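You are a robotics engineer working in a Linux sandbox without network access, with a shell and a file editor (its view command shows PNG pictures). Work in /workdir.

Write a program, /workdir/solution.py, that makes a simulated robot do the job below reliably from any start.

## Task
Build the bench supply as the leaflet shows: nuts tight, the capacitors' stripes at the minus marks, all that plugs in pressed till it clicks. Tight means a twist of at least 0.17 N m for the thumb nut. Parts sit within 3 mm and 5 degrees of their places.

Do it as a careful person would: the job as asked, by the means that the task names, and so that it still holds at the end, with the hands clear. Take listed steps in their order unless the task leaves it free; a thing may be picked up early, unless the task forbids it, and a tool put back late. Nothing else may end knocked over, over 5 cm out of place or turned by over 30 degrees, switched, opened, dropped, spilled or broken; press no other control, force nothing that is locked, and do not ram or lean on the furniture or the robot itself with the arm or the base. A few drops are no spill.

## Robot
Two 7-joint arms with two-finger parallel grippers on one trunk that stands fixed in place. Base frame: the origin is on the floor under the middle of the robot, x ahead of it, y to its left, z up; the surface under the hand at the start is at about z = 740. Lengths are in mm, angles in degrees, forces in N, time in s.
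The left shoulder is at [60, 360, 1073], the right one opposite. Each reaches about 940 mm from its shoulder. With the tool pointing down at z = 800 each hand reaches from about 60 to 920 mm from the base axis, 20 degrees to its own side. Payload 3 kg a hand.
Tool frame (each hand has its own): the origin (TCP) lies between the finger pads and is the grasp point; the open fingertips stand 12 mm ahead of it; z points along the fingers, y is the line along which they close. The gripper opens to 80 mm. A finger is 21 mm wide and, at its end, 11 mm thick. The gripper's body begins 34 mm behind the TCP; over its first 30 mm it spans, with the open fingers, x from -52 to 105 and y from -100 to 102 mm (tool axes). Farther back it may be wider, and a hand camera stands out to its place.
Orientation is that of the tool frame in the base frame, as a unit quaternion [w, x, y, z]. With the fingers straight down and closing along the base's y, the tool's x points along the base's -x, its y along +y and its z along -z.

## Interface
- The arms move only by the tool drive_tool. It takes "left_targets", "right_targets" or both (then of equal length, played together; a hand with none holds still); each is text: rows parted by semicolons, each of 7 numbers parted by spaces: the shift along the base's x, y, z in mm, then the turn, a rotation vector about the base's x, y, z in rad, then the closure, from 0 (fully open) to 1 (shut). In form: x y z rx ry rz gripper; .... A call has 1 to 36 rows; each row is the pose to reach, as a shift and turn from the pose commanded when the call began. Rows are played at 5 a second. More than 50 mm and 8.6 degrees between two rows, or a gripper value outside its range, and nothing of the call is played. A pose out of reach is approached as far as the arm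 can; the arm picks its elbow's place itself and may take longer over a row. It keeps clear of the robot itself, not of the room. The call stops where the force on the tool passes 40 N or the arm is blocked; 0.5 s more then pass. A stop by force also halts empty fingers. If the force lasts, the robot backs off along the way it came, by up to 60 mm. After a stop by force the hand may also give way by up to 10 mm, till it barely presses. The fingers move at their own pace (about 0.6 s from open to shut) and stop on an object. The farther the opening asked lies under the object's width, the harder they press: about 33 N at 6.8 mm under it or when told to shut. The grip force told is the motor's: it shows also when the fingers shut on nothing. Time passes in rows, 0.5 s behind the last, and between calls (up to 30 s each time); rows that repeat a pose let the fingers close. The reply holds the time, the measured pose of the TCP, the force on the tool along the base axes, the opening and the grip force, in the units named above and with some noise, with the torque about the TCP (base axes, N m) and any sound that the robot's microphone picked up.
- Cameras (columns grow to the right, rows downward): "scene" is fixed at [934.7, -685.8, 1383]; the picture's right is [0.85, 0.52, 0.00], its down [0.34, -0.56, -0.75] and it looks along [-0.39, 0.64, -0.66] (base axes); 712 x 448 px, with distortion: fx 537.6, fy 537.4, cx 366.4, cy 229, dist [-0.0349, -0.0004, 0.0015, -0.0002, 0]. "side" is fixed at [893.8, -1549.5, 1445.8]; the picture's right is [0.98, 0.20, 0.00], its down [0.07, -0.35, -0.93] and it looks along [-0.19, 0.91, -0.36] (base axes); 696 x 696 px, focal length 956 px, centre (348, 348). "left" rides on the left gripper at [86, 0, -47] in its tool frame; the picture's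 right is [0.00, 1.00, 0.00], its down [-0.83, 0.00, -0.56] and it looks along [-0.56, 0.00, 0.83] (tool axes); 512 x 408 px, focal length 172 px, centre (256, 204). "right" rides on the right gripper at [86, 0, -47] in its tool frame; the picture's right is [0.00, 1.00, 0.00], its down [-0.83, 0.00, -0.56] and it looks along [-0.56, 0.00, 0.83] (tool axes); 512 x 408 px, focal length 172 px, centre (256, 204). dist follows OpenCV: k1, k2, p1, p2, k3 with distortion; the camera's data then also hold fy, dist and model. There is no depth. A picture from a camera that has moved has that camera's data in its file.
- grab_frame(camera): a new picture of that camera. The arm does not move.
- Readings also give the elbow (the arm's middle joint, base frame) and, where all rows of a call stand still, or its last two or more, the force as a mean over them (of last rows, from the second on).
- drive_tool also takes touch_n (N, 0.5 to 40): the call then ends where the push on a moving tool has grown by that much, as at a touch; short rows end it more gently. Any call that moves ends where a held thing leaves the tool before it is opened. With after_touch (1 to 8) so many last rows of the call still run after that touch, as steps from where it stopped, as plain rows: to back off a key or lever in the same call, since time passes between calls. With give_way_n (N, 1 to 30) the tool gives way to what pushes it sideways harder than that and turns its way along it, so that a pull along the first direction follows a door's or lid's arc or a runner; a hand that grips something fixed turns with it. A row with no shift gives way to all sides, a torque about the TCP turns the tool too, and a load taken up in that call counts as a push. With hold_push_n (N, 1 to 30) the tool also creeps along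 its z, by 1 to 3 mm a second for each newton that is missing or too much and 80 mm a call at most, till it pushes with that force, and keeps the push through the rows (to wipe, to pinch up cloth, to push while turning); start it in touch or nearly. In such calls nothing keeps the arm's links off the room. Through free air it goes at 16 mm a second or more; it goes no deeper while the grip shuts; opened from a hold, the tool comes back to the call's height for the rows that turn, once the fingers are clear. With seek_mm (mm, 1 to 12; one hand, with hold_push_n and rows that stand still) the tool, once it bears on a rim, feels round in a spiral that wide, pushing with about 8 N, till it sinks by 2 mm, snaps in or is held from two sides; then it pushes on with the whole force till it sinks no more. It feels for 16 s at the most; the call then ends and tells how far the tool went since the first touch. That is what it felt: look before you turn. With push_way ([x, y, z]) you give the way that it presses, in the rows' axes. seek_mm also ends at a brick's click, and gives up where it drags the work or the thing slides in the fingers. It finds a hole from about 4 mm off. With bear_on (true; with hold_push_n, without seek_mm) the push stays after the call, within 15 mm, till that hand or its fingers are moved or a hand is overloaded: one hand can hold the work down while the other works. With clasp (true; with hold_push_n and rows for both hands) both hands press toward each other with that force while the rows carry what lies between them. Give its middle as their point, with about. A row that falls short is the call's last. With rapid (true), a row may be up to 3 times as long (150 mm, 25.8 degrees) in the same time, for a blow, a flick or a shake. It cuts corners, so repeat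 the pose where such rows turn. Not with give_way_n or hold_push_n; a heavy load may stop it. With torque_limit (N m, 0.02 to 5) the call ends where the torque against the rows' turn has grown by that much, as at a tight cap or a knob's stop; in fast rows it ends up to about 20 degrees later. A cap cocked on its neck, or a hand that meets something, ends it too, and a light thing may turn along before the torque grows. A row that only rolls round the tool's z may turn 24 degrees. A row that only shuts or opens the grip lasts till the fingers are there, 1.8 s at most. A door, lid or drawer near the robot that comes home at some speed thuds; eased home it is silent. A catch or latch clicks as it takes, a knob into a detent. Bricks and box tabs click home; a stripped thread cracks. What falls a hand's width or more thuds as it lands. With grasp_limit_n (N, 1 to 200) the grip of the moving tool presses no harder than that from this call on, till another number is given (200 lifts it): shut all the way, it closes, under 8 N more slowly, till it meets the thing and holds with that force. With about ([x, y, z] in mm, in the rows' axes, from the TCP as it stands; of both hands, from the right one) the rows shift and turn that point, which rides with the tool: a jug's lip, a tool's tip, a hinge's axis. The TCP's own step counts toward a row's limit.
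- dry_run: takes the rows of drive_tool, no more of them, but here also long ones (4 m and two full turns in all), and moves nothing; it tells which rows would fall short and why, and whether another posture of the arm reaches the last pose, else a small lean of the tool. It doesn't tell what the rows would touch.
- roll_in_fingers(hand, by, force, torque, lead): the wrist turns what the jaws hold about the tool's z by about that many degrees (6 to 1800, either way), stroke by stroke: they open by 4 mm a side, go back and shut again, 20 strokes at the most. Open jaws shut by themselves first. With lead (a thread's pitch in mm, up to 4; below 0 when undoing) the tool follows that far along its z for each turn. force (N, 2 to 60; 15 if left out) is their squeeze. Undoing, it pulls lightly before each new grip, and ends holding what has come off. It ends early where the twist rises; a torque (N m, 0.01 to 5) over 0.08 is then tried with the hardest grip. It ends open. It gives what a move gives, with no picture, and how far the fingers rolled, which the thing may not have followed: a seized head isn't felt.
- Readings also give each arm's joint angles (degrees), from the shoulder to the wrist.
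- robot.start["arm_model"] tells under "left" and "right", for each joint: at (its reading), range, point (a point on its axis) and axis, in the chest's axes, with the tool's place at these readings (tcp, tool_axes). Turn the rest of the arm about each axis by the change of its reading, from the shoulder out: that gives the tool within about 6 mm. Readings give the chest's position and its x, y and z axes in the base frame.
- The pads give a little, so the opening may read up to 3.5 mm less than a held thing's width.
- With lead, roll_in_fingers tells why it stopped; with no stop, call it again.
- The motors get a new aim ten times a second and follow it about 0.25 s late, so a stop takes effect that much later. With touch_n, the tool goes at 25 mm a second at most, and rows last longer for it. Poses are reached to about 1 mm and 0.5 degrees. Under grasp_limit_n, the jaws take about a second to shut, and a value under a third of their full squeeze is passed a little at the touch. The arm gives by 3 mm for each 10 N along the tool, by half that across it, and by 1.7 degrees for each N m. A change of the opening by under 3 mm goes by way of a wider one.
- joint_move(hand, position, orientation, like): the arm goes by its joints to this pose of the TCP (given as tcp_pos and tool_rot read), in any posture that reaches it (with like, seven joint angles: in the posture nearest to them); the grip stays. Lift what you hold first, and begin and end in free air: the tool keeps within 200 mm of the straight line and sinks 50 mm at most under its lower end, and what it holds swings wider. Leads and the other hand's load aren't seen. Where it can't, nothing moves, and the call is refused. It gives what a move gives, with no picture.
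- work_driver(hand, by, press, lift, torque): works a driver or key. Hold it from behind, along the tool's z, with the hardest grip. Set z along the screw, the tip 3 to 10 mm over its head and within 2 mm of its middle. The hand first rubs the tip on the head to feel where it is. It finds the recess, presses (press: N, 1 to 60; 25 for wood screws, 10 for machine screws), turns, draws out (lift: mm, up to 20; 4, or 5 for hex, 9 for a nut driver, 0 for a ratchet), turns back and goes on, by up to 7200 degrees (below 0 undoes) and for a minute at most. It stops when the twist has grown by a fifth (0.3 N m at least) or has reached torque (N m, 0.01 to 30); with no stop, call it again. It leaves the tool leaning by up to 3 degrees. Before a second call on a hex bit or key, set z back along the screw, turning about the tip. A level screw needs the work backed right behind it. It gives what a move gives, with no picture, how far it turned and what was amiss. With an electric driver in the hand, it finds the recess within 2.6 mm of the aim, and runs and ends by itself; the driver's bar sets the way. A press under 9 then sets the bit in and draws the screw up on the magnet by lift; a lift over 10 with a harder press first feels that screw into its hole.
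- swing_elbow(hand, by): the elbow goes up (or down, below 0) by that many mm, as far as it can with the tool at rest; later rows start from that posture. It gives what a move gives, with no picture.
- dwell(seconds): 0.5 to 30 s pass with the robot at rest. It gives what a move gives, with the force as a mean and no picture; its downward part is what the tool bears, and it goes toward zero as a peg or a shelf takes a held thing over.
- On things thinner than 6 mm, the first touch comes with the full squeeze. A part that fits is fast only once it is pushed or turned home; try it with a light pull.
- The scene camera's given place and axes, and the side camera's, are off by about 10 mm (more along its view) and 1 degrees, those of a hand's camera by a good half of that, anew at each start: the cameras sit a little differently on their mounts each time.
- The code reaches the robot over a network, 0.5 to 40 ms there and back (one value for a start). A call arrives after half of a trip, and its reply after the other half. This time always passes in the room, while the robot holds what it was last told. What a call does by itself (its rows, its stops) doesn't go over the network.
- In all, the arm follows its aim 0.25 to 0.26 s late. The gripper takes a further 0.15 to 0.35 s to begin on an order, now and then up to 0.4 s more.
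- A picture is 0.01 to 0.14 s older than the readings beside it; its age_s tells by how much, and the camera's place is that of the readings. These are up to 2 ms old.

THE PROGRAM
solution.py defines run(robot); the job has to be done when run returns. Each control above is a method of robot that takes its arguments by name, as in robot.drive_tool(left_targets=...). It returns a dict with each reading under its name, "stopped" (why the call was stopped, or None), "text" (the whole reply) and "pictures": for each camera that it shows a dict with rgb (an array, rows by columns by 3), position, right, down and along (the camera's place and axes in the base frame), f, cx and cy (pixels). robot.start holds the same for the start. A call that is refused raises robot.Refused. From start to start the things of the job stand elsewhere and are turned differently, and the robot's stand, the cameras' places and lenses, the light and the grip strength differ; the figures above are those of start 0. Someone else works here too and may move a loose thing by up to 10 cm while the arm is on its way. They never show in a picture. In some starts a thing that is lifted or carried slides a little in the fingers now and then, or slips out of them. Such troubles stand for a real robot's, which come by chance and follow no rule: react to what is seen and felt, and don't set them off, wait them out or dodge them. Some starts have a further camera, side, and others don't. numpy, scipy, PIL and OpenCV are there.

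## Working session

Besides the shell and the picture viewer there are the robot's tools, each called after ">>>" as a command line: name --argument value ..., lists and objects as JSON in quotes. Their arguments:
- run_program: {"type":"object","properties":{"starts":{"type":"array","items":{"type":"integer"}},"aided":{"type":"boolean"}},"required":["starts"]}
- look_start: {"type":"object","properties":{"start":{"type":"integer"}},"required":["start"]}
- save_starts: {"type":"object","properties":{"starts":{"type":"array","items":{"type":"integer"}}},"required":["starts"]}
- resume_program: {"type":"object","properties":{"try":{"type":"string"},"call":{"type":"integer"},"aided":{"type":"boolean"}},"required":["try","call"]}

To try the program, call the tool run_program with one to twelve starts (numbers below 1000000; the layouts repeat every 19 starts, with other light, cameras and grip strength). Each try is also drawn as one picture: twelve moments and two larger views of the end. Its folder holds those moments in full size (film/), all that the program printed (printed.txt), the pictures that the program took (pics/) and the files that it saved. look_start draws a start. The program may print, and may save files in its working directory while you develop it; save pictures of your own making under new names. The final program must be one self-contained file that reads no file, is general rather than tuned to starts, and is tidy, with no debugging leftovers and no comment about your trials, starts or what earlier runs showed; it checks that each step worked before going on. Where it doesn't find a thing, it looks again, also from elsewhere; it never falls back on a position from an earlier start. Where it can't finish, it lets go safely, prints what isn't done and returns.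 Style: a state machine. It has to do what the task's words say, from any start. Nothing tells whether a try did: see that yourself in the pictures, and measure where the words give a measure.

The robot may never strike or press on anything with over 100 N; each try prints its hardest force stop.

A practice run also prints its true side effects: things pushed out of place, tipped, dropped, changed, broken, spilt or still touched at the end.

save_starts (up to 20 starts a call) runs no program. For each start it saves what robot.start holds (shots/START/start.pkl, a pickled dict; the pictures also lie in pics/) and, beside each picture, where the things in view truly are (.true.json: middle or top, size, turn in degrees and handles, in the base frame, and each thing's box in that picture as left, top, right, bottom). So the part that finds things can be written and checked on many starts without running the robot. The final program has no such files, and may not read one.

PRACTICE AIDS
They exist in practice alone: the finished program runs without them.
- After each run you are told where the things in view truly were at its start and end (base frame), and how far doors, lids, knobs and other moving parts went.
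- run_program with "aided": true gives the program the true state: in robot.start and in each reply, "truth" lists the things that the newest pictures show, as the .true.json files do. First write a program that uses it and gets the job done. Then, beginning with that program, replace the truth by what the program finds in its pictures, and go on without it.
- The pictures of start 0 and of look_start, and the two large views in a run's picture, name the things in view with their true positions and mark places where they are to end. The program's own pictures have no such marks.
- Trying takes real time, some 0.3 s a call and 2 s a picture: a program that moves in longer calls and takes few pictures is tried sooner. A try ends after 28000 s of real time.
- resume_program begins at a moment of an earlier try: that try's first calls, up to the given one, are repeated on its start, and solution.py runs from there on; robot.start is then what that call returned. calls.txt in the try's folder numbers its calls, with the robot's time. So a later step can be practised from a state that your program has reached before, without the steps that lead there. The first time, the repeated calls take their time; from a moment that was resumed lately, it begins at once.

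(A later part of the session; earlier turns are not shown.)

```bash
cd /workdir && cat src/i_job.py
```

```text
# ---------------------------------------------------------------- the job

# Where each hand's camera looks from, in the chassis's frame: x, y, z, yaw from that frame's y, and lean.
VIEWPOINTS = {
    "right": ((190, 60, 190, -90, 0), (200, 90, 200, -50, 10), (230, -80, 250, 0, 0), (250, -210, 170, 0, 0),
              (170, -70, 210, 0, 25), (50, 20, 220, 0, -15), (100, -40, 190, 60, 0), (200, 130, 200, 140, -15),
              (310, 100, 210, 140, -25)),
    "left": ((-230, -120, 250, 0, 0), (-255, -130, 170, 0, 0), (-145, -72, 190, 0, 25), (-5, -60, 190, 0, 0),
             (-60, 90, 220, 0, -20), (-195, 50, 170, 0, 0), (-275, 30, 190, -60, 0), (-145, 10, 190, -90, 0),
             (-145, 110, 190, -130, 0))}
MOST_SETBACKS = 12
TIGHT = 0.25
# How far above its seat a part may still be when it has gone in.
SEATED = {Fixing.RACK: 1.5, Fixing.STACK: 1.5, Fixing.SCREW: 8, Fixing.CLIP: 6, Fixing.PLUG: -math.inf}


class State(Enum):
    SURVEY = "survey"
    CHOOSE = "choose"
    LOCATE = "locate"
    PICK = "pick"
    CARRY = "carry"
    INSERT = "insert"
    FASTEN = "fasten"
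    RELEASE = "release"
    PRESS = "press"
    CHECK = "check"
    RECOVER = "recover"
    LET_GO = "let_go"
    FINISH = "finish"
    DONE = "done"


class Job:
    """The state machine. Each state is a method that returns the next state or raises Trouble."""

    def __init__(self, robot):
        self.robot, self.sounds = robot, []
        self.arms = [Arm(robot, side, self.sounds) for side in ("right", "left")]
        self.todo, self.blocked, self.plugged, self.setbacks = leaflet_steps(), [], [], 0
        self.bench = self.plan = self.located = None

    @property
    def arm(self):
        """The arm in use; the other one waits at its home."""
        return self.arms[0]

    def run(self):
        state = State.SURVEY
        while state is not State.DONE:
            try:
                state = getattr(self, state.value)()
            except (Trouble, self.robot.Refused) as trouble:
                print(f"{state.value}: {trouble}")
                if isinstance(trouble, Slip):
                    self.part_is_loose()
                self.setbacks += 1
                state = {State.RECOVER: State.LET_GO, State.LET_GO: State.FINISH,
                         State.FINISH: State.DONE}.get(state, State.RECOVER)

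    # -------- states

    def survey(self):
        """Finds the chassis, then looks all round it with each hand, which also calibrates the cameras."""
        glimpses = [] if self.setbacks else [arm.view(self.robot.start) for arm in self.arms]
        self.arms[1].swing(self.arms[1].home, HOME_POSTURE)
        self.unwind()
        bench = Bench(Thing(CHASSIS, find_chassis(itertools.chain(glimpses, self.overviews()))))
        views, points = [], []
        for arm in self.arms:
            self.use(arm)
            own = [self.look_from(bench.chassis.pose, *viewpoint) for viewpoint in VIEWPOINTS[arm.side]]
            points.append(self.calibrate(own, bench.chassis))
            views += own
        bench.chassis.pose = fit(CHASSIS, bench.chassis.pose, views)[0]
        bench.leaflet = find_leaflet(np.vstack(points), bench.chassis.pose[:3, 3])
        bench.take_stock(views)
        self.bench = bench
        return State.CHOOSE

    def choose(self):
        """Plans the next step. A part that has tumbled, or is awkward to bring in one go, is first put aside."""
        self.plan = None
        if not self.todo or self.setbacks > MOST_SETBACKS:
            return State.FINISH
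        if self.bench is None:
            return State.SURVEY
        if self.bench.missing():
            return State.LOCATE
        step = self.todo[0]
        things = self.bench.loose(step.kind)
        if self.located in things:
            things = [self.located]
            if step.fixing is Fixing.STACK and self.sits(self.located.pose, step):
                return self.tick_off(self.located)
        planners = [Planner(self.bench, self.arms, thing, step) for thing in things]
        plans = self.feasible(best_first(entry for planner in planners for entry in planner.direct()))
        if not plans or plans[0].score < 0.4:
            plans += self.feasible(planners[0].roundabout())
        if not plans:
            self.blocked = []
            self.bench.lose(things[0])
            raise Trouble(f"there is no way to take the {step.kind.name}")
        self.plan = max(plans, key=lambda plan: plan.score)
        return State.PICK

    def locate(self):
        """Looks for a part that has been moved or has fallen, from all round each place where it may be."""
        bench = self.bench
        kind = bench.missing()[0]
        for target in bench.hiding_places(kind):
            views = self.look_round(target, kind)
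            pose, sureness = find_anyhow(kind, views, target, 90, bench.things, bench.last_pose(kind))
            middle = carry(pose, kind.middle)
            if sureness > 0.3 and (sureness < SURE or np.linalg.norm((middle - target)[:2]) > 35):
                views = self.look_round(middle - 10 * UP, kind)
                pose, sureness = find_anyhow(kind, views, middle, 30, bench.things, pose)
            self.located = bench.found(kind, pose, views) if sureness > SURE else None
            if self.located:
                return State.CHOOSE
        print(f"the {kind.name} is not to be found")
        return State.FINISH

    def pick(self):
        """Looks at the part from close by, takes it and lifts it."""
        plan, thing = self.plan, self.plan.thing
        self.use(plan.arm)
        arm = self.arm
        arm.closure = closure_for(plan.pick.opening)
        self.travel(drawn_back(plan.approach, 45))
        if thing is not self.located:
            pose, sureness = judge(thing.kind, thing.pose, [arm.look()], self.bench.others(thing))
            if sureness < 0.3:
                raise Trouble(f"the {thing.kind.name} is no longer where it was")
            thing.pose = pose
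        if not all(any(arm.glide(drawn_back(plan.approach, height), stride=stride, touch_n=5) for _ in range(2))
                   for height, stride in ((4, 8), (0, 3))):
            self.blocked.append(plan.approach)
            raise Trouble(f"something is in the way to the {thing.kind.name}")
        arm.set_opening(0, grasp_limit_n=200)
        if not self.grips():
            raise Trouble(f"the fingers did not get the {thing.kind.name}")
        x, _, z = (inverse(arm.pose) @ thing.pose @ plan.grasp.pose)[:3, 3]
        arm.held = shift(x, 0, z) @ inverse(plan.grasp.pose)
        if not arm.glide(raised(arm.pose, 8 + thing.kind.pins * upright(thing.pose)), stride=5, touch_n=15):
            arm.held = None
            raise Trouble(f"the {thing.kind.name} did not come up")
        return State.CARRY

    def carry(self):
        """Brings the part over its seat and looks at both."""
        step = self.plan.step
        self.travel(raised(self.goal(), step.entry + (12 if step.detour else 20)))
        view = self.arm.look()
        self.check_hold(view)
        if not step.detour:
            seat = self.bench.seat(step)
            self.check_base(view)
            if distance(seat, self.bench.seat(step)) > 6:
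                self.setbacks += 1
                return State.CARRY if self.setbacks < MOST_SETBACKS else State.LET_GO
        return State.INSERT

    def insert(self):
        """Lowers the part into its seat. Where it lands on a rim it is set down anew, then felt in."""
        arm, step, snaps = self.arm, self.plan.step, self.sounds.count("snap")
        floor = {Fixing.CLIP: 3.5, Fixing.REST: -9}.get(step.fixing, -4)

        def seated():
            return self.sounds.count("snap") > snaps or self.height() < SEATED[step.fixing]

        def short_of(depth):
            return not seated() and self.height() > step.entry - depth

        for attempt in range(3):
            for height, stride in ((8, 6), (4, 2), (1.5, 2))[attempt > 0:]:
                arm.glide(raised(self.goal(), step.entry + height), stride=stride, touch_n=4 + 11 * (attempt > 0))
            arm.glide(raised(self.goal(), floor), stride=2, touch_n=4)
            if step.fixing is Fixing.REST:
                return State.RELEASE
            if self.height() > step.entry + 8:
                break
            for force in (8, 13, 19):
                if force == 13 and attempt > 0 and short_of(4):
                    arm.seek()
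                if seated() or force > 8 and short_of(1.5):
                    break
                arm.press(force, self.height() - floor + (force / 2 if floor < 0 else 0))
            deep = step.fixing is not Fixing.PLUG and self.height() < min(step.entry - 4, SEATED[step.fixing] + 6)
            if self.grips() and (seated() or deep):
                return State.FASTEN if step.fixing is Fixing.SCREW else State.RELEASE
        raise Trouble(f"the {step.kind.name} did not go in")

    def fasten(self):
        """Spins the nut down with a light grip, stroke by stroke, then tightens it with a hard one."""
        arm, seat = self.arm, self.bench.seat(self.plan.step)
        height, snug = np.clip(self.height(), 0, 7), False
        seat[:2, 3] = (arm.pose @ arm.held)[:2, 3]
        self.plan.thing.pose, arm.held = seat, None
        for _ in range(20):
            start = shift(*seat[:3, 3] + (height + 23) * UP) @ pointing_down(0)
            start = start @ turn("z", -arm.easy_yaw(start) - 140)
            arm.set_opening(33)
            if not arm.drive(arm.line(arm.pose, start, turning=22), rapid=True):
                raise Trouble("the hand cannot turn round the nut")
            arm.set_opening(0, grasp_limit_n=200 if snug else 12)
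            if not self.grips():
                raise Trouble("the nut is not on its stud")
            angles = np.arange(2, 61, 2) if snug else np.arange(22, 287, 22)
            arm.drive([arm.pose @ shift(z=a / 360) @ turn("z", a) for a in angles], torque_limit=TIGHT if snug else 0.1)
            resisted = "torque grew" in arm.text
            if snug and resisted:
                return State.RELEASE
            height, snug = max(height - angles[-1] / 360, 0), resisted
        raise Trouble("the nut does not get tight")

    def release(self):
        """Lets go and draws the hand up."""
        arm, plan, step = self.arm, self.plan, self.plan.step
        plan.thing.pose = arm.pose @ arm.held if step.fixing is Fixing.REST else self.bench.seat(step)
        self.open_and_rise(plan.end.opening)
        if step.detour:
            self.setbacks += 1
            self.bench.lose(plan.thing)
            return State.CHOOSE
        return State.PRESS if self.unlatched() else State.CHECK

    def press(self):
        """Pushes on what is plugged in, the latest first, till every catch has been heard to take."""
        for thing in [self.plan.thing] * self.plan.step.clicks + self.plugged[::-1]:
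            found = Planner(self.bench, self.arms, thing, None).fingertips()
            if found:
                self.use(found[0])
                arm, tool = found
                arm.closure = 1.0
                self.travel(raised(tool, 20))
                arm.glide(raised(tool, 6), stride=5, touch_n=4)
                for force in (4, 9, 15):
                    if self.unlatched():
                        arm.press(force, arm.pose[2, 3] - tool[2, 3] + 2 + force / 2)
                arm.glide(raised(arm.pose, 30), stride=10)
            if not self.unlatched():
                break
        return State.CHECK

    def check(self):
        """Looks whether the part sits where it should, unless a click or a tight thread has told so."""
        step, thing = self.plan.step, self.plan.thing
        if step.clicks and "snap" not in self.sounds:
            raise Trouble(f"the {thing.kind.name} has not clicked")
        if step.fixing is Fixing.STACK or self.unlatched():
            pose, sureness = judge(thing.kind, thing.pose, [self.arm.look()], self.bench.others(thing))
            if sureness < 0.3 or not self.sits(pose, step):
                raise Trouble(f"the {thing.kind.name} is not seen in its place")
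        if self.unlatched():
            print(f"not done: a catch let go in step {step.number} and has not clicked again")
        return self.tick_off(thing)

    def recover(self):
        """After trouble, a part in the hand is tried once more and then put aside; any other is looked for anew."""
        arm, plan = self.arm, self.plan
        if plan is None:
            return State.CHOOSE
        if arm.held is None or not self.grips():
            return State.LET_GO
        plan.failures += 1
        if plan.failures > 1:
            aside = not plan.step.detour and Planner(self.bench, self.arms, plan.thing, plan.step).put_down(arm, plan.grasp)
            if not aside:
                return State.LET_GO
            self.plan, self.located = aside, plan.thing
        arm.glide(raised(arm.pose, 8), stride=3, touch_n=15)
        return State.CARRY

    def let_go(self):
        """Sets down what may be in the hand, and notes the part as one to look for."""
        arm = self.arm
        if arm.held is not None and self.grips():
            arm.glide(raised(arm.pose, TABLE + 10 - arm.pose[2, 3]), stride=3, touch_n=4)
        self.part_is_loose()
        self.bench.lose(self.plan.thing)
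        self.open_and_rise(self.plan.pick.opening)
        return State.CHOOSE

    def finish(self):
        """Tells what is not done, and takes the hand away."""
        for step in self.todo:
            print(f"not done: step {step.number}, the {step.kind.name}")
        self.park()
        return State.DONE

    # -------- keeping track

    def tick_off(self, thing):
        step = self.todo.pop(0)
        thing.base = self.bench.all(step.base)[0]
        self.plugged += [thing] * step.clicks
        self.located, self.blocked, self.setbacks = None, [], 0
        self.sounds.clear()
        return State.CHOOSE

    def part_is_loose(self):
        if self.arm.held is not None:
            self.plan.thing.pose, self.arm.held = self.arm.pose @ self.arm.held, None

    def sits(self, pose, step):
        """Whether a part at this pose is in the seat of the step."""
        seat = self.bench.seat(step)
        askew = 0 if step.any_turn else wrap(yaw_of(pose) - yaw_of(seat), step.kind.period or 360)
        return distance(pose, seat) < 2.8 and tilt_of(pose) < 3 and abs(askew) < 4.5

    def goal(self):
        """The tool's pose at which the part in hand sits in its seat."""
        return self.bench.seat(self.plan.step) @ inverse(self.arm.held)

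    def height(self):
        """How far the part in hand is above its seat."""
        return self.arm.pose[2, 3] - self.goal()[2, 3]

    def unlatched(self):
        """Whether, by the sounds of this step, a catch is open that should be shut."""
        return self.sounds.count("snap") - self.sounds.count("pop") < self.plan.step.clicks

    def grips(self):
        return self.arm.closure == 1 and -4 < self.arm.opening - self.plan.grasp.width < 3

    # -------- moving

    def use(self, arm):
        """Only one arm is over the bench at a time."""
        if arm is not self.arm:
            self.park()
            self.arms = self.arms[::-1]
            arm.swing(arm.ready, READY_POSTURE)

    def park(self):
        self.travel(self.arm.ready)
        self.arm.swing(self.arm.home, HOME_POSTURE)

    def unwind(self):
        """Takes the hand high over the bench, and the joints to the middle of their ranges."""
        self.travel(self.arm.ready)
        self.arm.swing(self.arm.ready, READY_POSTURE)

    def travel(self, goal):
        arm = self.arm
        load = () if arm.held is None else (self.plan.thing, arm.held)
        rows = self.bench.route(arm, goal, *load) if self.bench else arm.line(arm.pose, goal)
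        if not arm.drive(rows + rows[-1:]):
            raise Trouble("the arm was stopped on its way")

    def open_and_rise(self, opening):
        arm = self.arm
        arm.held = None
        arm.set_opening(opening)
        arm.glide(drawn_back(arm.pose, 10), stride=5)
        arm.glide(drawn_back(arm.pose, 30))

    def feasible(self, plans):
        """A list with the first of the plans that the arm can really follow, or an empty one."""
        tried = []
        for plan in plans:
            end = self.bench.seat(plan.step) @ plan.grasp.pose
            if (any(distance(plan.approach, pose) < 6 and angle(plan.approach, pose) < 12 for pose in self.blocked)
                    or any(angle(plan.approach, a) < 5 and angle(end, b) < 60 for a, b in tried)):
                continue
            tried.append((plan.approach, end))
            over, above = raised(plan.approach, 70), raised(end, 70)
            way = [over, plan.approach, over, above, end]
            self.use(plan.arm)
            if distance(self.arm.pose, self.arm.ready) > 20 and not self.arm.reaches(way):
                self.unwind()
            if self.arm.reaches(way):
                return [plan]
            if len(tried) > 25:
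                break
        return []

    # -------- looking

    def look_from(self, frame, x, y, z, yaw, lean):
        """A picture with the camera at this place in the frame, facing yaw from the frame's y."""
        self.arm.glide(frame @ shift(x, y, z) @ pointing_down(90 + yaw, lean) @ shift(*-CAMERA))
        return self.arm.look()

    def overviews(self):
        """Pictures from high above the bench, one after the other."""
        for y, yaw in itertools.product((0, -200, 200), (-45, -90)):
            yield self.look_from(shift(z=TABLE), 450, y, 330, yaw, 0)

    def look_round(self, target, kind):
        """Up to four pictures of the target from all round, high enough to clear a part of this kind."""
        choices = [(arm, viewpoints(self.bench, arm, target, 42 + 1.5 * min(kind.span, 35))) for arm in self.arms]
        arm, tools = max(choices, key=lambda choice: min(len(choice[1]), 13))
        self.use(arm)
        tools = [tools[i] for i in sorted({int(share * len(tools)) for share in (0.1, 0.37, 0.63, 0.9)}) if tools]
        if tools and arm.stance(arm.pose)[3] > np.mean([arm.stance(tool)[3] for tool in tools]):
            tools.reverse()
        arm.closure, views = 0.0, []
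        for tool in tools:
            arm.drive(self.bench.route(arm, tool) + [tool])
            views.append(arm.look())
        return views or [arm.look()]

    def calibrate(self, views, chassis):
        """Learns the mount and the colour cast of the camera in use; returns the points found on the way."""
        arm = self.arm
        for view in views:
            view.remount(np.eye(4))
            view.bench_colour = np.zeros(3)
        mount, points = calibrate(views)
        for view in views:
            view.remount(mount)
        chassis.pose, share = best_chassis(Area(views, chassis.pose, (190, 140), 2.6))
        if share < 0.5:
            raise Trouble("the chassis is not seen well")
        arm.mount = mount @ refine_mount(views, chassis)
        for view in views:
            view.remount(arm.mount)
        around = np.vstack([rectangle((300 + gap, 190 + gap), 0)[:, :3] for gap in (0, 20, 40)])
        arm.bench_colour = np.median(colour_of(carry(chassis.pose, around), views, [chassis])[0], axis=0)
        for view in views:
            view.bench_colour = arm.bench_colour
        return points

    def check_hold(self, view):
        """Sees whether the part has slid or turned in the fingers."""
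        arm, plan, thing = self.arm, self.plan, self.plan.thing
        if not self.grips():
            raise Slip(f"the {thing.kind.name} is no longer in the fingers")
        others, believed = self.bench.others(thing), arm.pose @ arm.held
        down = arm.pose[:3, :3] @ -plan.approach[2, :3]
        slid = [shift(*slide * down) @ believed for slide in (0, 3, 6)]
        pose, share = max((fit(thing.kind, pose, [view], others, (0.3, 0.3, 2, 0, 0, 0), reaches=(3, 2, 1.5))
                           for pose in slid), key=lambda entry: entry[1])
        slide = (pose - believed)[:3, 3] @ down
        pose = shift(*slide * down) @ believed if abs(slide) > 1.5 else believed
        turned, better = fit(thing.kind, pose, [view], others, (2, 0.3, 2, 0, 4, 2), arm.pose, reaches=(4, 3, 2, 1.5))
        thing.pose = turned if better > share + (0 if plan.grasp.tumbled else 0.2) else pose
        arm.held = inverse(arm.pose) @ thing.pose

    def check_base(self, view):
        """Sees where the chassis stands now, and the board or panel on it if the part is to go there."""
        bench, arm = self.bench, self.arm
        if not bench.follow_chassis(view):
            arm.glide(raised(arm.pose, 70), stride=20)
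            bench.follow_chassis(arm.look())
        base = bench.all(self.plan.step.base)[0]
        if base is not bench.chassis:
            bench.move(base, fit(base.kind, base.pose, [view], bench.others(base), (1, 1, 0, 0, 0, 0.6))[0])


def run(robot):
    Job(robot).run()
```

```bash
cd /workdir && cat src/a_geom.py src/b_shapes.py src/c_parts.py
```

```text
"""Builds the bench supply: a state machine that finds, picks, sets and checks each part."""
import heapq
import itertools
import math
import re
from dataclasses import dataclass, field, replace
from enum import Enum
from functools import cache, cached_property

import cv2
import numpy as np
from scipy.ndimage import maximum_filter1d
from scipy.optimize import least_squares
from scipy.spatial import ConvexHull, KDTree
from scipy.spatial.transform import Rotation

TABLE = 740.0
UP = np.array([0.0, 0.0, 1.0])


# ---------------------------------------------------------------- poses (4 x 4, mm, degrees)

def shift(x=0.0, y=0.0, z=0.0):
    pose = np.eye(4)
    pose[:3, 3] = x, y, z
    return pose


def spin(vector):
    pose = np.eye(4)
    pose[:3, :3] = Rotation.from_rotvec(vector).as_matrix()
    return pose


def turn(axis, degrees):
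    i, j = {"x": (1, 2), "y": (2, 0), "z": (0, 1)}[axis]
    pose, cos, sin = np.eye(4), math.cos(math.radians(degrees)), math.sin(math.radians(degrees))
    pose[i, i], pose[i, j], pose[j, i], pose[j, j] = cos, -sin, sin, cos
    return pose


def placed(x, y, z, yaw=0.0):
    return shift(x, y, z) @ turn("z", yaw)


def moved(values):
    """A shift along and a turn about the three axes."""
    return shift(*values[:3]) @ spin(np.radians(values[3:]))


def raised(pose, height):
    return shift(z=height) @ pose


def inverse(pose):
    back = np.eye(4)
    back[:3, :3] = pose[:3, :3].T
    back[:3, 3] = -pose[:3, 3] @ pose[:3, :3]
    return back


def carry(pose, points):
    return np.asarray(points, float) @ pose[:3, :3].T + pose[:3, 3]


def twist(start, goal):
    """The turn from start to goal, as a rotation vector in the base frame."""
    return Rotation.from_matrix(goal[:3, :3] @ start[:3, :3].T).as_rotvec()


def angle(start, goal):
    return math.degrees(np.linalg.norm(twist(start, goal)))


def distance(start, goal):
    return float(np.linalg.norm(goal[:3, 3] - start[:3, 3]))


def off_line(point, start, end):
    """How far the point is from the line that runs from start to end."""
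    way = end - start
    return float(np.linalg.norm(start + way * np.clip((point - start) @ way / (way @ way + 1e-9), 0, 1) - point))


def between(start, goal, share):
    pose = spin(twist(start, goal) * share) @ start
    pose[:3, 3] = start[:3, 3] + (goal[:3, 3] - start[:3, 3]) * share
    return pose


def yaw_of(pose):
    return math.degrees(math.atan2(pose[1, 0] - pose[0, 1], pose[0, 0] + pose[1, 1]))


def tilt_of(pose):
    return math.degrees(math.acos(np.clip(pose[2, 2], -1, 1)))


def upright(pose):
    return tilt_of(pose) < 6


def wrap(degrees, period=360.0):
    return (degrees + period / 2) % period - period / 2


def pointing_down(yaw, lean=0.0, bank=0.0):
    """Fingers down, leaning ahead by lean and aside by bank; the camera is behind them, facing yaw."""
    return turn("z", yaw) @ turn("x", bank) @ turn("y", 180 - lean)


def heading_of(tool):
    """The yaw, lean and bank that pointing_down would take for this pose of a tool."""
    return np.degrees([math.atan2(-tool[0, 1], tool[1, 1]), math.atan2(-tool[2, 0], -tool[2, 2]),
                       math.asin(np.clip(tool[2, 1], -1, 1))])


def drawn_back(tool, way):
    """The tool's pose after it has gone up this far in the plane between its fingers."""
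    up = UP - tool[2, 1] * tool[:3, 1]
    return shift(*way * up / np.linalg.norm(up)) @ tool


# ---------------------------------------------------------------- shapes

def segment(start, end, spacing=3.0):
    start, end = np.array(start, float), np.array(end, float)
    length = np.linalg.norm(end - start)
    count = int(np.clip(length / spacing, 3, 16))
    along = (np.arange(count)[:, None] + 1) / (count + 1)
    return np.hstack([start + (end - start) * along, np.tile((end - start) / length, (count, 1))])


def circle(radius, z, at=(0, 0)):
    a = np.linspace(0, 2 * np.pi, int(np.clip(radius * 3, 4, 40)), endpoint=False)
    cos, sin = np.cos(a), np.sin(a)
    return np.c_[at[0] + radius * cos, at[1] + radius * sin, 0 * a + z, -sin, cos, 0 * a]


def corners(size, at):
    return [(at[0] + i * size[0] / 2, at[1] + j * size[1] / 2)
            for i, j in ((-1, -1), (1, -1), (1, 1), (-1, 1))]


def rectangle(size, z, at=(0, 0)):
    c = corners(size, at)
    return np.vstack([segment((*c[i - 1], z), (*c[i], z)) for i in range(4)])


class Box:
    """An upright box. Edges are rows of a point and its tangent."""

    def __init__(self, size, low, high, at=(0, 0), drawn=True):
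        self.size, self.low, self.high, self.at, self.drawn = size, low, high, at, drawn
        self.middle = np.array([*at, (low + high) / 2])
        self.half = np.array([*size, high - low]) / 2
        self.lines = np.vstack([rectangle(size, low, at), rectangle(size, high, at)]
                               + [segment((*c, low), (*c, high)) for c in corners(size, at)
                                  if high - low > 5])

    def edges(self, eye):
        return self.lines

    def hides(self, points, rays, margin):
        near = (self.middle - self.half - margin - points) / rays
        far = (self.middle + self.half + margin - points) / rays
        return np.maximum(np.minimum(near, far).max(1), 0) < np.minimum(np.maximum(near, far).min(1), 1)

    def gap(self, points):
        out = np.abs(points - self.middle) - self.half
        return np.linalg.norm(np.maximum(out, 0), axis=1) + np.minimum(out.max(1), 0)

    def skin(self, spacing):
        axes = [np.linspace(-h, h, math.ceil(2 * h / spacing) + 1) for h in self.half]
        grid = np.stack(np.meshgrid(*axes), -1).reshape(-1, 3)
        return self.middle + grid[(np.abs(grid) > self.half - 1e-6).any(1)]

    def sections(self, first_yaw):
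        """The yaws at which fingers can shut on it, with the length of the face they meet and its width."""
        return [(yaw, *(self.size[::-1] if yaw % 180 else self.size)) for yaw in range(0, 360, 90)]


class Cylinder:
    """An upright cylinder."""

    def __init__(self, radius, low, high, at=(0, 0), drawn=True):
        self.radius, self.low, self.high, self.at, self.drawn = radius, low, high, at, drawn
        self.lines = np.vstack([circle(radius, low, at), circle(radius, high, at)])

    def edges(self, eye):
        way = eye[:2] - self.at
        if self.high - self.low < 5 or np.hypot(*way) <= self.radius:
            return self.lines
        bearing, spread = math.atan2(way[1], way[0]), math.acos(self.radius / np.hypot(*way))
        sides = [self.at + self.radius * np.array([math.cos(a), math.sin(a)])
                 for a in (bearing - spread, bearing + spread)]
        return np.vstack([self.lines] + [segment((*s, self.low), (*s, self.high), 2) for s in sides])

    def hides(self, points, rays, margin):
        flat = points[:, :2] - self.at
        a, b = (rays[:, :2] ** 2).sum(1), (flat * rays[:, :2]).sum(1)
        square = b * b - a * ((flat ** 2).sum(1) - (self.radius + margin) ** 2)
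        root = np.sqrt(np.maximum(square, 0))
        low = (self.low - margin - points[:, 2]) / rays[:, 2]
        high = (self.high + margin - points[:, 2]) / rays[:, 2]
        enter = np.maximum(np.maximum((-b - root) / a, np.minimum(low, high)), 0)
        return (square > 0) & (enter < np.minimum(np.minimum((root - b) / a, np.maximum(low, high)), 1))

    def gap(self, points):
        out = np.c_[np.linalg.norm(points[:, :2] - self.at, axis=1) - self.radius,
                    np.maximum(self.low - points[:, 2], points[:, 2] - self.high)]
        return np.linalg.norm(np.maximum(out, 0), axis=1) + np.minimum(out.max(1), 0)

    def skin(self, spacing):
        heights = np.linspace(self.low, self.high, math.ceil((self.high - self.low) / spacing) + 1)
        return np.vstack([circle(self.radius, z, self.at)[:, :3] for z in heights])

    def sections(self, first_yaw):
        return [(first_yaw + yaw, 0, 2 * self.radius) for yaw in range(0, 360, 20)]


class Ball:
    def __init__(self, radius, middle):
        self.radius, self.middle = radius, np.array(middle, float)

    def gap(self, points):
        return np.linalg.norm(points - self.middle, axis=1) - self.radius

    def skin(self, spacing):
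        angles = np.linspace(0, np.pi, math.ceil(np.pi * self.radius / spacing) + 1)
        return self.middle + np.vstack([circle(self.radius * math.sin(a), self.radius * math.cos(a))[:, :3] for a in angles])


def hidden(solids, points, eye, margin):
    rays = eye - points
    rays[np.abs(rays) < 1e-6] = 1e-6
    out = np.zeros(len(points), bool)
    for solid in solids:
        out |= solid.hides(points, rays, margin)
    return out


# ---------------------------------------------------------------- the parts

SIGHTS = Rotation.random(500, random_state=0).apply(UP)


def spread_over(rows, count):
    return rows[np.linspace(0, len(rows) - 1, count).astype(int)]


@dataclass(eq=False)
class Kind:
    """A part's shape about the middle of the face it sits on; x runs along the chassis.

    The first solid is its body. face holds points of its top that have its colour: log red/green,
    log blue/green and log brightness, all against the bench; coats are the colours of its sides,
    where they differ. It looks the same again when turned by period (0: round).
    """
    name: str
    solids: list
    face: np.ndarray
    colour: tuple
    marks: list = field(default_factory=list)
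    period: float = 0.0
    coats: tuple = ()

    def edges(self, eye):
        """The edges that show from this eye."""
        edges = np.vstack([s.edges(eye) for s in self.solids if s.drawn] + self.marks)
        return edges[~hidden(self.solids, edges[:, :3], eye, -0.25)]

    @cached_property
    def middle(self):
        return (self.skin.min(0) + self.skin.max(0)) / 2

    @cached_property
    def span(self):
        return float(np.linalg.norm(self.skin - self.middle, axis=1).max())

    @cached_property
    def core(self):
        """Some points well inside the body."""
        skin = self.solids[0].skin(4.0)
        return spread_over(skin + 0.3 * (skin.mean(0) - skin), 24)

    @cached_property
    def looks(self):
        """For each of the SIGHTS, an equal number of the edges that show from there."""
        return np.array([spread_over(self.edges(self.middle + 150 * sight), 56) for sight in SIGHTS])

    @cached_property
    def skin(self):
        return np.vstack([solid.skin(4.0) for solid in self.solids])

    @cached_property
    def outline(self):
        """The level edges that show from straight above."""
        edges = np.vstack([s.lines[s.lines[:, 2] == s.high] for s in self.solids if s.drawn] + self.marks)
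        return edges[~hidden(self.solids, edges[:, :3], 1e4 * UP, -0.25)]

    @cached_property
    def pins(self):
        """How far its pins stand out; without any it can stand on the bench."""
        return max(0.0, -self.skin[:, 2].min())

    @cached_property
    def radius(self):
        return float(np.linalg.norm(self.skin[:, :2], axis=1).max())


@dataclass(eq=False)
class Thing:
    """A part in the room. Once it is built in, base is the thing that it sits on."""
    kind: Kind
    pose: np.ndarray
    base: "Thing" = None

    def skin(self):
        return carry(self.pose, self.kind.skin)

    def gap(self, points):
        local = carry(inverse(self.pose), points)
        return np.min([solid.gap(local) for solid in self.kind.solids], axis=0)


def pins(spread):
    return [Cylinder(1.5, -7, 0, (0, y)) for y in (-spread, spread)]


TALL_STUD, SHORT_STUDS = (-95, 44), ((-117, -43), (43, -43))
FUSE_HOLDER, SINK_SEAT, FAN_SLOT = (-42, 45), (-3, 45), (43, 45)
PANEL_SLOTS = ((101, -66), (101, 66))
SOCKETS = (-45, -15, 14, 44)
WINDOW, SHAFTS = (0, 36), ((0, -9.7), (0, -46.7))
WHITE, BLACK, WOOD = (0.03, -0.03, 0.1), (0.02, 0.08, -1.1), (0.28, -0.42, 0.0)

CHASSIS = Kind("chassis", [
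    Box((270, 154.4), 6.5, 9), *[Box((270, 2.8), 6.5, 18, (0, y)) for y in (-78.6, 78.6)],
    Cylinder(3, 9, 69, TALL_STUD), *[Cylinder(2.5, 9, 42, at) for at in SHORT_STUDS],
    Cylinder(8.8, 9, 43, FUSE_HOLDER), Box((24.1, 48.1), 9, 17, SINK_SEAT),
    Box((22.2, 52), 9, 22, FAN_SLOT), *[Box((52, 12), 9, 17, at) for at in PANEL_SLOTS]],
    rectangle((150, 40), 9, (-10, -20)), (-0.26, 0.2, -0.3), [circle(30, 9.4, TALL_STUD)], 360)
BOARD = Kind("board", [Box((186, 56), 0, 2), Box((116.2, 22.2), 2, 10), Box((20, 9), 2, 11, (-78, -22))],
             rectangle((130, 50), 2), (-0.64, -0.34, -0.75),
             [circle(3.4, 2, (x, 0)) for x in (-80, 80)]
             + [circle(2.5, 10, (x, y)) for x in SOCKETS for y in (-5, 5)], 360)
PANEL = Kind("panel", [Box((56.4, 140.3), 40, 42.8), *[Box((39.6, 3), 0, 40, (0, y)) for y in (-66, 66)],
                       *[Cylinder(3, 43, 56, at, drawn=False) for at in SHAFTS]],
             rectangle((46, 130), 43), (0.04, -0.13, 0.3), [rectangle((35.8, 30.3), 42.8, WINDOW)], 360)
STAND = Kind("board's stand", [Box((186, 56), 0, 12)], rectangle((130, 8), 12), WOOD, [], 180)
LOW_RACK = Kind("low rack", [Box((150, 40), 0, 11)], rectangle((130, 34), 11), WOOD,
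                [circle(2.7, 11.5, at) for at in corners((138, 28), (0, 0))], 180)
HIGH_RACK = Kind("high rack", [Box((150, 56), 0, 32)], rectangle((80, 46), 32), WOOD,
                 [circle(2.7, 32.5, at) for at in corners((138, 44), (0, 0))], 180)
TEST_RIG = Kind("test rig", [Box((99, 92), 12, 46), Box((136, 113), 0, 12, drawn=False)],
                rectangle((88, 80), 46), (0.0, 0.12, -0.8), [], 180)
SPACER = Kind("spacer", [Cylinder(7, 0, 14)], circle(5.2, 14), WHITE, [circle(3.4, 13.7), circle(3.4, 0.3)])
RING = Kind("transformer", [Cylinder(29.2, 7, 24), Cylinder(24, 0, 30, drawn=False)],
            circle(20, 30), (0.6, -0.47, -0.55))
DISC = Kind("clamp disc", [Cylinder(21.8, 0, 2), Cylinder(8.7, 2, 12)], circle(16, 2), WHITE, [circle(4, 11.7), circle(4, 0)])
NUT = Kind("thumb nut", [Cylinder(12, 7, 15.6), Cylinder(8, 0, 7)],
           circle(7.5, 15.6), (0.22, -0.75, -0.5), [circle(3.5, 15.6), circle(3.5, 0)])
CAPACITOR = Kind("capacitor", [Cylinder(10.9, 0.5, 34.5), *pins(5)], circle(5, 34.5), (0.02, 0.03, -0.15),
                 [circle(8.8, 34.7)], coats=((0.55, -0.08, -0.6),))
RECTIFIER = Kind("rectifier", [Box((19.6, 21.4), 0.3, 13.7), *pins(5)], circle(7, 13.7), BLACK, [circle(2.6, 13.7)], 180)
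RELAY = Kind("relay", [Box((19.6, 25.6), 0.3, 21.7), *pins(5)], circle(6, 21.7), (-0.68, 0.45, -0.45), [], 180)
FUSE = Kind("fuse carrier", [Cylinder(8.2, 0, 12.8), Cylinder(4, -27, 0)],
            circle(4, 12.8), (0.19, -1.08, -0.2))
SINK = Kind("heat sink", [Box((29.8, 49.8), 0, 44.7, drawn=False), *pins(15),
                          *[Box((29.8, 1.5), 0, 44.7, (0, y)) for y in (-24.15, 24.15)]],
            rectangle((1, 40), 44.7), (0.02, 0.04, -0.2),
            [segment((3 * x, 6.04 * fin + y, 44.7), (14.9 * x, 6.04 * fin + y, 44.7))
             for x in (-1, 1) for y in (-0.75, 0.75) for fin in range(-3, 4)]
            + [segment((x, 6.04 * fin + 1, 44.7), (x, 6.04 * fin + 5, 44.7))
               for x in (-2.5, 2.5) for fin in range(-4, 4)], 180)
FAN = Kind("fan", [Box((12, 41), 0, 41)], rectangle((4, 30), 41), BLACK, [], 180)
METER = Kind("meter", [Box((42.7, 37), 16, 28.3), Box((33.5, 28), 0, 16)], circle(11, 28.3), WHITE,
             [rectangle((37.3, 30.2), 28.4)], 180, (WHITE, BLACK))
RED_KNOB = Kind("red knob", [Cylinder(10.1, 0.5, 16.6)], circle(6, 16.6), (1.1, 0.0, -0.7), [circle(3.5, 0.5)])
BLUE_KNOB = Kind("blue knob", [Cylinder(10.1, 0.5, 16.6)], circle(6, 16.6), (-0.5, 0.6, -0.6), [circle(3.5, 0.5)])
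```

```bash
cd /workdir && cat src/f_arm.py src/g_bench.py
```

```text
# ---------------------------------------------------------------- an arm

CAMERA = np.array([86.0, 0.0, -47.0])
MOST_ROWS = 36
DOWN = [0, 0, -1]
# The joint angles of either arm at its home beside the bench, and when it is ready over the bench.
HOME_POSTURE, READY_POSTURE = [0, -48, 0, 163, 0, 65, 0], [32, 20, 0, 103, 0, 57, 0]


class Trouble(Exception):
    """Something did not go as it should."""


class Slip(Trouble):
    """The part is no longer in the hand."""


def tip_depth(lean):
    """How far the lowest corner of the fingertips is under the TCP."""
    return 12 * math.cos(math.radians(lean)) + 10.5 * abs(math.sin(math.radians(lean)))


def closure_for(opening):
    return float(np.clip(1 - opening / 80, 0, 1))


def steps_for(way, stride, turning=8.0):
    return max(np.linalg.norm(way[:3]) / stride, np.linalg.norm(way[3:]) / turning)


def eased(steps):
    """The shares of a way of so many full steps at which the rows lie, slow at both ends."""
    count = math.ceil(steps) + 2 if steps > 2 else math.ceil(1.5 * steps + 0.01)
    speeds = np.minimum(np.minimum(np.arange(count), np.arange(count)[::-1]) + 1, 3)
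    return np.cumsum(speeds) / speeds.sum()


class Arm:
    """One arm with its hand and camera. Every move is worked out from the measured pose.

    held is the pose, in the tool frame, of the part that it carries.
    """

    def __init__(self, robot, side, sounds):
        self.robot, self.side, self.sounds = robot, side, sounds
        self.outward = 1 if side == "left" else -1
        self.shoulder = np.array([60.0, 360.0 * self.outward, 1073.0])
        self.home = shift(350, 400 * self.outward, 1050) @ pointing_down(0)
        self.ready = shift(600, 20 * self.outward, 995) @ pointing_down(-32 * self.outward)
        self.mount, self.bench_colour = np.eye(4), np.zeros(3)
        self.closure, self.held = 0.0, None
        self.read(robot.start)

    def read(self, reply):
        w, x, y, z = reply[self.side + "_tool_rot"]
        self.pose = shift(*reply[self.side + "_tcp_pos"])
        self.pose[:3, :3] = Rotation.from_quat([x, y, z, w]).as_matrix()
        self.opening = reply[self.side + "_opening"]
        self.force = np.array(reply[self.side + "_wrist_force"])
        self.text, self.stopped = reply.get("text", ""), reply.get("stopped")
        self.listen(reply)

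    def listen(self, reply):
        self.sounds += re.findall(r"\b(snap|pop)\b", " ".join(re.findall("heard:.*", reply.get("text", ""))))
        return reply

    def to_wrist(self, pose):
        """The way from the shoulder to the wrist, with the tool at this pose."""
        return pose[:3, 3] - 207 * pose[:3, 2] - self.shoulder

    def wrist(self, pose, stray=0):
        """About where the wrist's cross joint is, which sits off the tool's axis; z is that joint's axis.

        As the arm puts its elbow, the joint may stray round the tool's axis by some degrees.
        """
        way = self.to_wrist(pose) @ pose[:3, :3]
        middle = 45 * self.outward
        roll = middle + np.clip(wrap(math.degrees(math.atan2(way[1], -way[0])) - middle), -162, 162)
        return pose @ placed(0, 0, -207, stray - roll) @ shift(88) @ turn("x", -90)

    def spare_reach(self, pose):
        """How much farther the arm could stretch at this pose of the tool."""
        return 719 - float(np.linalg.norm(self.wrist(pose)[:3, 3] - self.shoulder))

    def within_reach(self, pose, spare):
        """The pose, drawn toward the shoulder till the arm has this much reach to spare."""
        way = self.to_wrist(pose)[:2]
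        return shift(*way / np.linalg.norm(way) * min(self.spare_reach(pose) - spare, 0)) @ pose

    def spare_bend(self, pose):
        """How much farther the wrist could bend outward at this pose of the tool."""
        way = self.wrist(pose)[:3, 3] - self.shoulder
        length, level = np.linalg.norm(way), np.linalg.norm(way[:2])
        forearm = math.acos(min((length ** 2 + 47624) / (786 * length), 1)) - math.atan2(way[2], level)
        return math.degrees(math.atan2(-pose[2, 2], pose[:2, 2] @ way[:2] / level) - forearm) + 12

    def easy_yaw(self, pose):
        """The yaw at which the last joint is in the middle of its range, with the tool here."""
        way = self.to_wrist(pose)
        return math.degrees(math.atan2(way[1], way[0])) - 45 * self.outward

    def spare_turn(self, pose):
        return 164 - abs(wrap(heading_of(pose)[0] - self.easy_yaw(pose)))

    def comfort(self, pose):
        """Up to 1: how far the joints are from their limits; below 0 the pose is out of reach."""
        return min(1.0, self.spare_reach(pose) / 25, (self.spare_turn(pose) + 15) / 30, self.spare_bend(pose) / 10)

    def stance(self, pose):
        """A pose as x, y, z, yaw, lean and bank, the yaw counted the way round that the last joint allows."""
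        (yaw, lean, bank), easy = heading_of(pose), self.easy_yaw(pose)
        return np.array([*pose[:3, 3], easy + wrap(yaw - easy), lean, bank])

    def line(self, start, goal, stride=40.0, turning=8.0):
        """The rows from start to goal."""
        first, way = self.stance(start), self.stance(goal) - self.stance(start)
        shares = eased(max(steps_for(way, stride, turning), angle(start, goal) / turning))
        if np.abs(way[3:]).max() < 20:
            return [between(start, goal, share) for share in shares]
        spare = min(self.spare_reach(start), self.spare_reach(goal), 15)
        return [self.within_reach(shift(*v[:3]) @ pointing_down(*v[3:]), spare)
                for v in first + shares[:-1, None] * way] + [goal]

    def rows(self, poses):
        rows, turned = [], np.zeros(3)
        for pose in poses:
            short = twist(self.pose, pose)
            long = short * (1 - 2 * np.pi / (np.linalg.norm(short) + 1e-9))
            turned = min(short, long, key=lambda way: np.linalg.norm(way - turned))
            rows.append([*(pose[:3, 3] - self.pose[:3, 3]), *turned, self.closure])
        return {self.side + "_targets": "; ".join(" ".join(f"{value:.4f}" for value in row) for row in rows)}

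    def reaches(self, goals):
        """Whether the arm could go through the goals in straight lines."""
        legs = [self.line(*ends) for ends in zip([self.pose, *goals], goals)]
        poses = [row for leg in legs for row in leg[::-8][::-1]]
        try:
            return "fall short" not in self.listen(self.robot.dry_run(**self.rows(poses)))["text"]
        except self.robot.Refused:
            return False

    def drive(self, poses, **options):
        """Plays the poses as rows; tells whether they ran to their end."""
        for first in range(0, len(poses), MOST_ROWS):
            self.read(self.robot.drive_tool(**self.rows(poses[first:first + MOST_ROWS]), **options))
            if self.held is not None and "left the tool" in self.text:
                raise Slip("the part has slipped out of the fingers")
            if self.stopped or "out of reach" in self.text:
                return False
        return True

    def glide(self, *goals, stride=40.0, **options):
        """Goes through the goals in straight lines; tells whether it got to the last."""
        rows = [row for ends in zip([self.pose, *goals], goals) for row in self.line(*ends, stride)]
        return self.drive(rows if options else rows + rows[-1:], **options)

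    def swing(self, pose, posture):
        """Goes by its joints to a pose in free air, in the posture nearest to this one."""
        x, y, z, w = Rotation.from_matrix(pose[:3, :3]).as_quat().tolist()
        try:
            self.read(self.robot.joint_move(hand=self.side, position=pose[:3, 3].tolist(),
                                            orientation=[w, x, y, z], like=posture))
        except self.robot.Refused:
            self.glide(pose)
        if distance(self.pose, pose) > 20:
            raise Trouble("the arm was stopped on its way")

    def press(self, force, depth):
        """Goes straight down till it presses with this force, by depth at most, and lets off again."""
        self.glide(raised(self.pose, -depth), stride=1.5, touch_n=force)

    def seek(self):
        """Feels round for the hole that the part in hand has just missed."""
        self.drive([self.pose] * 2, hold_push_n=10, push_way=DOWN, seek_mm=4)

    def set_opening(self, opening, **options):
        self.closure = closure_for(opening)
        self.drive([self.pose] * 2, **options)

    def view(self, reply):
        return View(reply["pictures"][self.side], self.pose, self.opening, self.mount, self.bench_colour)

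    def look(self):
        return self.view(self.listen(self.robot.grab_frame(camera=self.side)))




# ---------------------------------------------------------------- the bench

# What there is to find: the kind, how many, and how high above the bench they stand.
STOCK = ((BOARD, 1, 12), (PANEL, 1, 0), (RING, 1, 0), (DISC, 1, 0), (SINK, 1, 32), (RELAY, 1, 32),
         (FUSE, 1, 32), (CAPACITOR, 2, 11), (RECTIFIER, 1, 11), (METER, 1, 0), (NUT, 3, 0), (SPACER, 2, 0),
         (FAN, 1, 0), (RED_KNOB, 1, 0), (BLUE_KNOB, 1, 0), (HIGH_RACK, 1, 0), (LOW_RACK, 1, 0), (TEST_RIG, 1, 0))
FURNITURE = (HIGH_RACK, LOW_RACK, TEST_RIG)
# The turns about x after which a part is the same again.
FLIPS = {SPACER: (0, 180), RING: (0, 180), FAN: (0, 90, 180, 270)}
SURE = 0.5

# The rest of the hand in the tool frame: its middle, the camera and the wrist, and a bulge on either side.
HAND_BULK = (Box((24, 24), -40, -29.5), Box((56, 50), -90, -48, (60, 0)), Box((17, 50), -90, -53, (96.5, 0)),
             Box((110, 110), -260, -100))
BULGES = {side: (Ball(59.5, (0, y, -82.5)), Ball(55, (0, -y, -85))) for side, y in (("left", -55), ("right", 55))}
WRIST, STRAYS = Cylinder(58, -58, 132), (-33, 0, 33)
HAND_SKIN = np.vstack([solid.skin(14.0) for solid in HAND_BODY + HAND_BULK + BULGES["left"][:1] + BULGES["right"][:1]])
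HAND_CORNERS = HAND_SKIN[ConvexHull(HAND_SKIN).vertices]
CELL = 4.0
CELLS = np.stack(np.meshgrid(np.arange(0, 1400, CELL), np.arange(-900, 900, CELL), indexing="ij"), -1)


def cells_of(points):
    return tuple(np.rint((points[:, :2] - CELLS[0, 0]) / CELL).astype(int).clip(0, np.array(CELLS.shape[:2]) - 1).T)


def best_chassis(area, freedom=None):
    fits = [fit(CHASSIS, pose, area.views, freedom=freedom) for pose in area.candidates(CHASSIS, 0, 3)]
    return max(fits, key=lambda entry: entry[1])


def find_chassis(views):
    """The rough pose of the chassis, from single views that need not be exact."""
    for view in views:
        pose, share = best_chassis(Area([view], shift(550, 0, TABLE), (400, 600), 4.0), (20, 20, 20, 3, 3, 20))
        if share > 0.6:
            return placed(*pose[:2, 3], TABLE, yaw_of(pose))
    raise Trouble("the chassis is not to be seen")


def levelled(kind, pose):
    """The pose without a tilt that is too slight to be real."""
    if kind.span * math.radians(tilt_of(pose)) > 1.8:
        return pose
    x, y, z = carry(pose, kind.middle)
    if abs(z - kind.middle[2] - TABLE) < 2.5:
        z = TABLE + kind.middle[2]
    return placed(x, y, z, yaw_of(pose)) @ shift(*-kind.middle)


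class Bench:
    """What is known of the things on the bench."""

    def __init__(self, chassis):
        self.chassis, self.things, self.leaflet = chassis, [chassis], None
        self.last_seen, self.holes, self.outline = {}, [], None

    def all(self, kind):
        return [thing for thing in self.things if thing.kind is kind]

    def loose(self, kind):
        return [thing for thing in self.all(kind) if thing.base is None]

    def others(self, thing):
        return [other for other in self.things if other is not thing]

    def missing(self):
        return [kind for kind, count, _ in STOCK if kind not in FURNITURE and len(self.all(kind)) < count]

    def seat(self, step):
        return self.all(step.base)[0].pose @ step.seat

    def move(self, thing, pose):
        """Notes a new pose of the thing, and of all that is built on it."""
        for rider in self.things:
            if rider.base is thing:
                self.move(rider, pose @ inverse(thing.pose) @ rider.pose)
        thing.pose = pose

    def follow_chassis(self, view):
        """Notes where the view shows the chassis, sought round about if need be; tells whether it shows well."""
        chassis = self.chassis
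        pose, share = fit(CHASSIS, chassis.pose, [view], self.others(chassis))
        if share < 0.6:
            for guess in Area([view], pose, (250, 200), 2.6).candidates(CHASSIS, 0, 4):
                self.move(chassis, guess)
                guess, better = fit(CHASSIS, guess, [view], self.others(chassis))
                if better > max(share + 0.15, 0.55):
                    pose, share = guess, better
        self.move(chassis, pose)
        return share > 0.48

    def lose(self, thing):
        self.things.remove(thing)
        self.last_seen[thing.kind] = thing.pose

    def last_pose(self, kind):
        return self.last_seen.get(kind, self.chassis.pose)

    def take_stock(self, views):
        """Searches the views for all the parts. The bench is taken to reach as far as they stand."""
        areas = [Area(views, self.chassis.pose @ shift(60, 50), (470, 230), step) for step in (1.3, 2.6)]
        for kind, count, rest in STOCK:
            for pose, sureness in search(kind, rest, areas[kind.radius > 50], self.things):
                if len(self.all(kind)) < count and all(distance(pose, thing.pose) > 12 for thing in self.all(kind)):
                    if sureness > (0.25 if kind in FURNITURE else SURE):
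                        self.things.append(Thing(kind, pose))
                    else:
                        self.last_seen.setdefault(kind, pose)
        self.things += [Thing(STAND, raised(board.pose, -12)) for board in self.all(BOARD)]
        self.outline = cv2.convexHull(self.obstacles()[:, :2].astype(np.float32))
        for thing in self.things[1:]:
            if not self.orient(thing, views, self.chassis.pose):
                self.lose(thing)

    def found(self, kind, pose, views):
        """Notes a missing part at this pose; returns it, or None if the views do not tell its turn."""
        before = self.last_pose(kind)
        poses = [pose @ shift(*kind.middle) @ turn("x", flip) @ shift(*-kind.middle) for flip in FLIPS.get(kind, (0,))]
        pose = min(poses, key=lambda pose: tilt_of(pose) - 20 * abs(pose[:3, 1] @ before[:3, 1]))
        thing = Thing(kind, levelled(kind, pose))
        if not self.orient(thing, views, before):
            return None
        self.things.append(thing)
        return thing

    def orient(self, thing, views, like):
        """Settles the turn that the outline leaves open, if the views tell it. Parts in a rack lie along it.

        A part that is the same from both sides is taken to be turned more or less like the given pose.
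        """
        kind, others = thing.kind, self.others(thing)
        racks = [rack for rack in others if rack.kind in FURNITURE and upright(thing.pose) and kind.pins
                 and abs(rack.gap(thing.pose[None, :3, 3])[0]) < 2.5]
        if racks:
            thing.pose = placed(*thing.pose[:2, 3], racks[0].skin()[:, 2].max(), yaw_of(racks[0].pose))
        if kind is CAPACITOR:
            poses = [thing.pose if racks else turned_by_pins(thing, views, others)]
            poses.append(poses[0] @ turn("z", 180))
            contrasts = [stripe_contrast(pose, views, others) for pose in poses]
            thing.pose = poses[np.argmax(contrasts)]
            if np.ptp(contrasts) < 0.15:
                return False
        elif kind is METER:
            thing.pose = turned_by_dial(thing, views, others)
        elif kind.period == 180 and thing.pose[:3, 0] @ like[:3, 0] < 0:
            thing.pose = thing.pose @ turn("z", 180)
        if racks and all(distance(thing.pose, hole.pose) > 5 for hole in self.holes):
            self.holes.append(Thing(kind, thing.pose))
        return True

    def obstacles(self, without=None):
        return np.vstack([thing.skin() for thing in self.others(without)])

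    def before_leaflet(self, points):
        return ((points - self.leaflet[1]) @ self.leaflet[0]).min() if self.leaflet else math.inf

    def room(self, arm, tool, opening, obstacles, most):
        """How far the hand stays from the obstacles, the bench and the leaflet at this pose.

        What is lower than the fingertips does not count for the fingers.
        """
        corners = carry(tool, HAND_CORNERS)
        tips = carry(tool, [(x, y, 12) for x in (-10.5, 10.5) for y in (-opening / 2 - 11, opening / 2 + 11)])
        gaps = [most if tips[:, 2].min() > TABLE + 1 else -most, corners[:, 2].min() - TABLE - 4,
                self.before_leaflet(np.vstack([corners, tips]))]
        wrists = [arm.wrist(tool, stray) for stray in STRAYS]
        for solids, pose, lowest, span in ((fingers(opening), tool, tips[:, 2].min() - 1, 90),
                                           (HAND_BODY + HAND_BULK + BULGES[arm.side], tool, corners[:, 2].min() - most, 230),
                                           *[((WRIST,), wrist, wrist[2, 3] - 145 - most, 170) for wrist in wrists]):
            points = obstacles[obstacles[:, 2] > lowest]
            points = carry(inverse(pose), points[(np.abs(points[:, :2] - pose[:2, 3]) < span).all(1)])
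            gaps += [solid.gap(points).min() for solid in solids if len(points) and min(gaps) > -3]
        return float(min(gaps))

    def skyline(self, without):
        """For each of the CELLS, how high the things near it reach."""
        heights, points = np.full(CELLS.shape[:2], TABLE), self.obstacles(without)
        if self.leaflet:
            normal, point = self.leaflet
            heights = (point[2] - (CELLS - point[:2]) @ normal[:2] / normal[2]).clip(TABLE, TABLE + 300)
        np.maximum.at(heights, cells_of(points), points[:, 2])
        return cv2.dilate(heights, cv2.getStructuringElement(cv2.MORPH_ELLIPSE, (7, 7)))

    def route(self, arm, goal, thing=None, held=None):
        """The rows that take the hand over all that is on its way. With a thing in it, it goes low and slowly."""
        stride, margin = (25, 10) if thing else (40, 22)
        openings = [arm.opening] if thing else np.linspace(arm.opening, 80 * (1 - arm.closure), 4)
        body = np.vstack([HAND_SKIN, *[finger.skin(8.0) for opening in openings for finger in fingers(round(opening))]]
                         + ([carry(held, thing.kind.skin)] if thing else []))
        rows, skyline, needs = [arm.pose] + arm.line(arm.pose, goal, stride), self.skyline(thing), []
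        for row in rows:
            points = np.vstack([carry(row, body)] + [carry(arm.wrist(row, stray), WRIST.skin(30.0)) for stray in STRAYS])
            rise = margin + (skyline[cells_of(points)] - points[:, 2]).max()
            needs.append(row[2, 3] + (rise if thing else max(rise, 0)))
        needs = np.r_[arm.pose[2, 3], maximum_filter1d(needs, 3), goal[2, 3]]
        heights = np.minimum(np.maximum.accumulate(needs), np.maximum.accumulate(needs[::-1])[::-1])
        marks = [arm.pose, *[raised(row, z - row[2, 3]) for row, z in zip(rows, heights[1:])], goal]
        return [between(start, end, share) for start, end in zip(marks, marks[1:])
                for share in np.linspace(0, 1, math.ceil(distance(start, end) / (1.2 * stride) + 0.001) + 1)[1:]]

    def places(self, spacing):
        """A grid of points on the bench, and how far inside its outline each is."""
        grid = carry(self.chassis.pose, [(x, y, 0) for x in range(-600, 700, spacing) for y in range(-240, 400, spacing)])
        return grid, np.array([cv2.pointPolygonTest(self.outline, point[:2].tolist(), True) for point in grid])

    def free_spots(self, without):
        """The places on the bench that have the most room around them."""
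        grid, inside = self.places(12)
        gaps = np.minimum(KDTree(self.obstacles(without)[:, :2]).query(grid[:, :2])[0], 1.5 * inside + 20)
        gaps = np.minimum(gaps, [self.before_leaflet(point) - 30 for point in grid])
        return grid[apart(grid, gaps, 80, 3)]

    def hiding_places(self, kind):
        """Where to look for a missing part: where it was last, then farther and farther from there."""
        first = np.r_[carry(self.last_pose(kind), kind.middle)[:2], TABLE]
        grid, inside = self.places(120)
        away = np.linalg.norm(grid - first, axis=1)
        return [first] + [grid[i] for i in np.argsort(away) if inside[i] > -45 and away[i] > 50]
```

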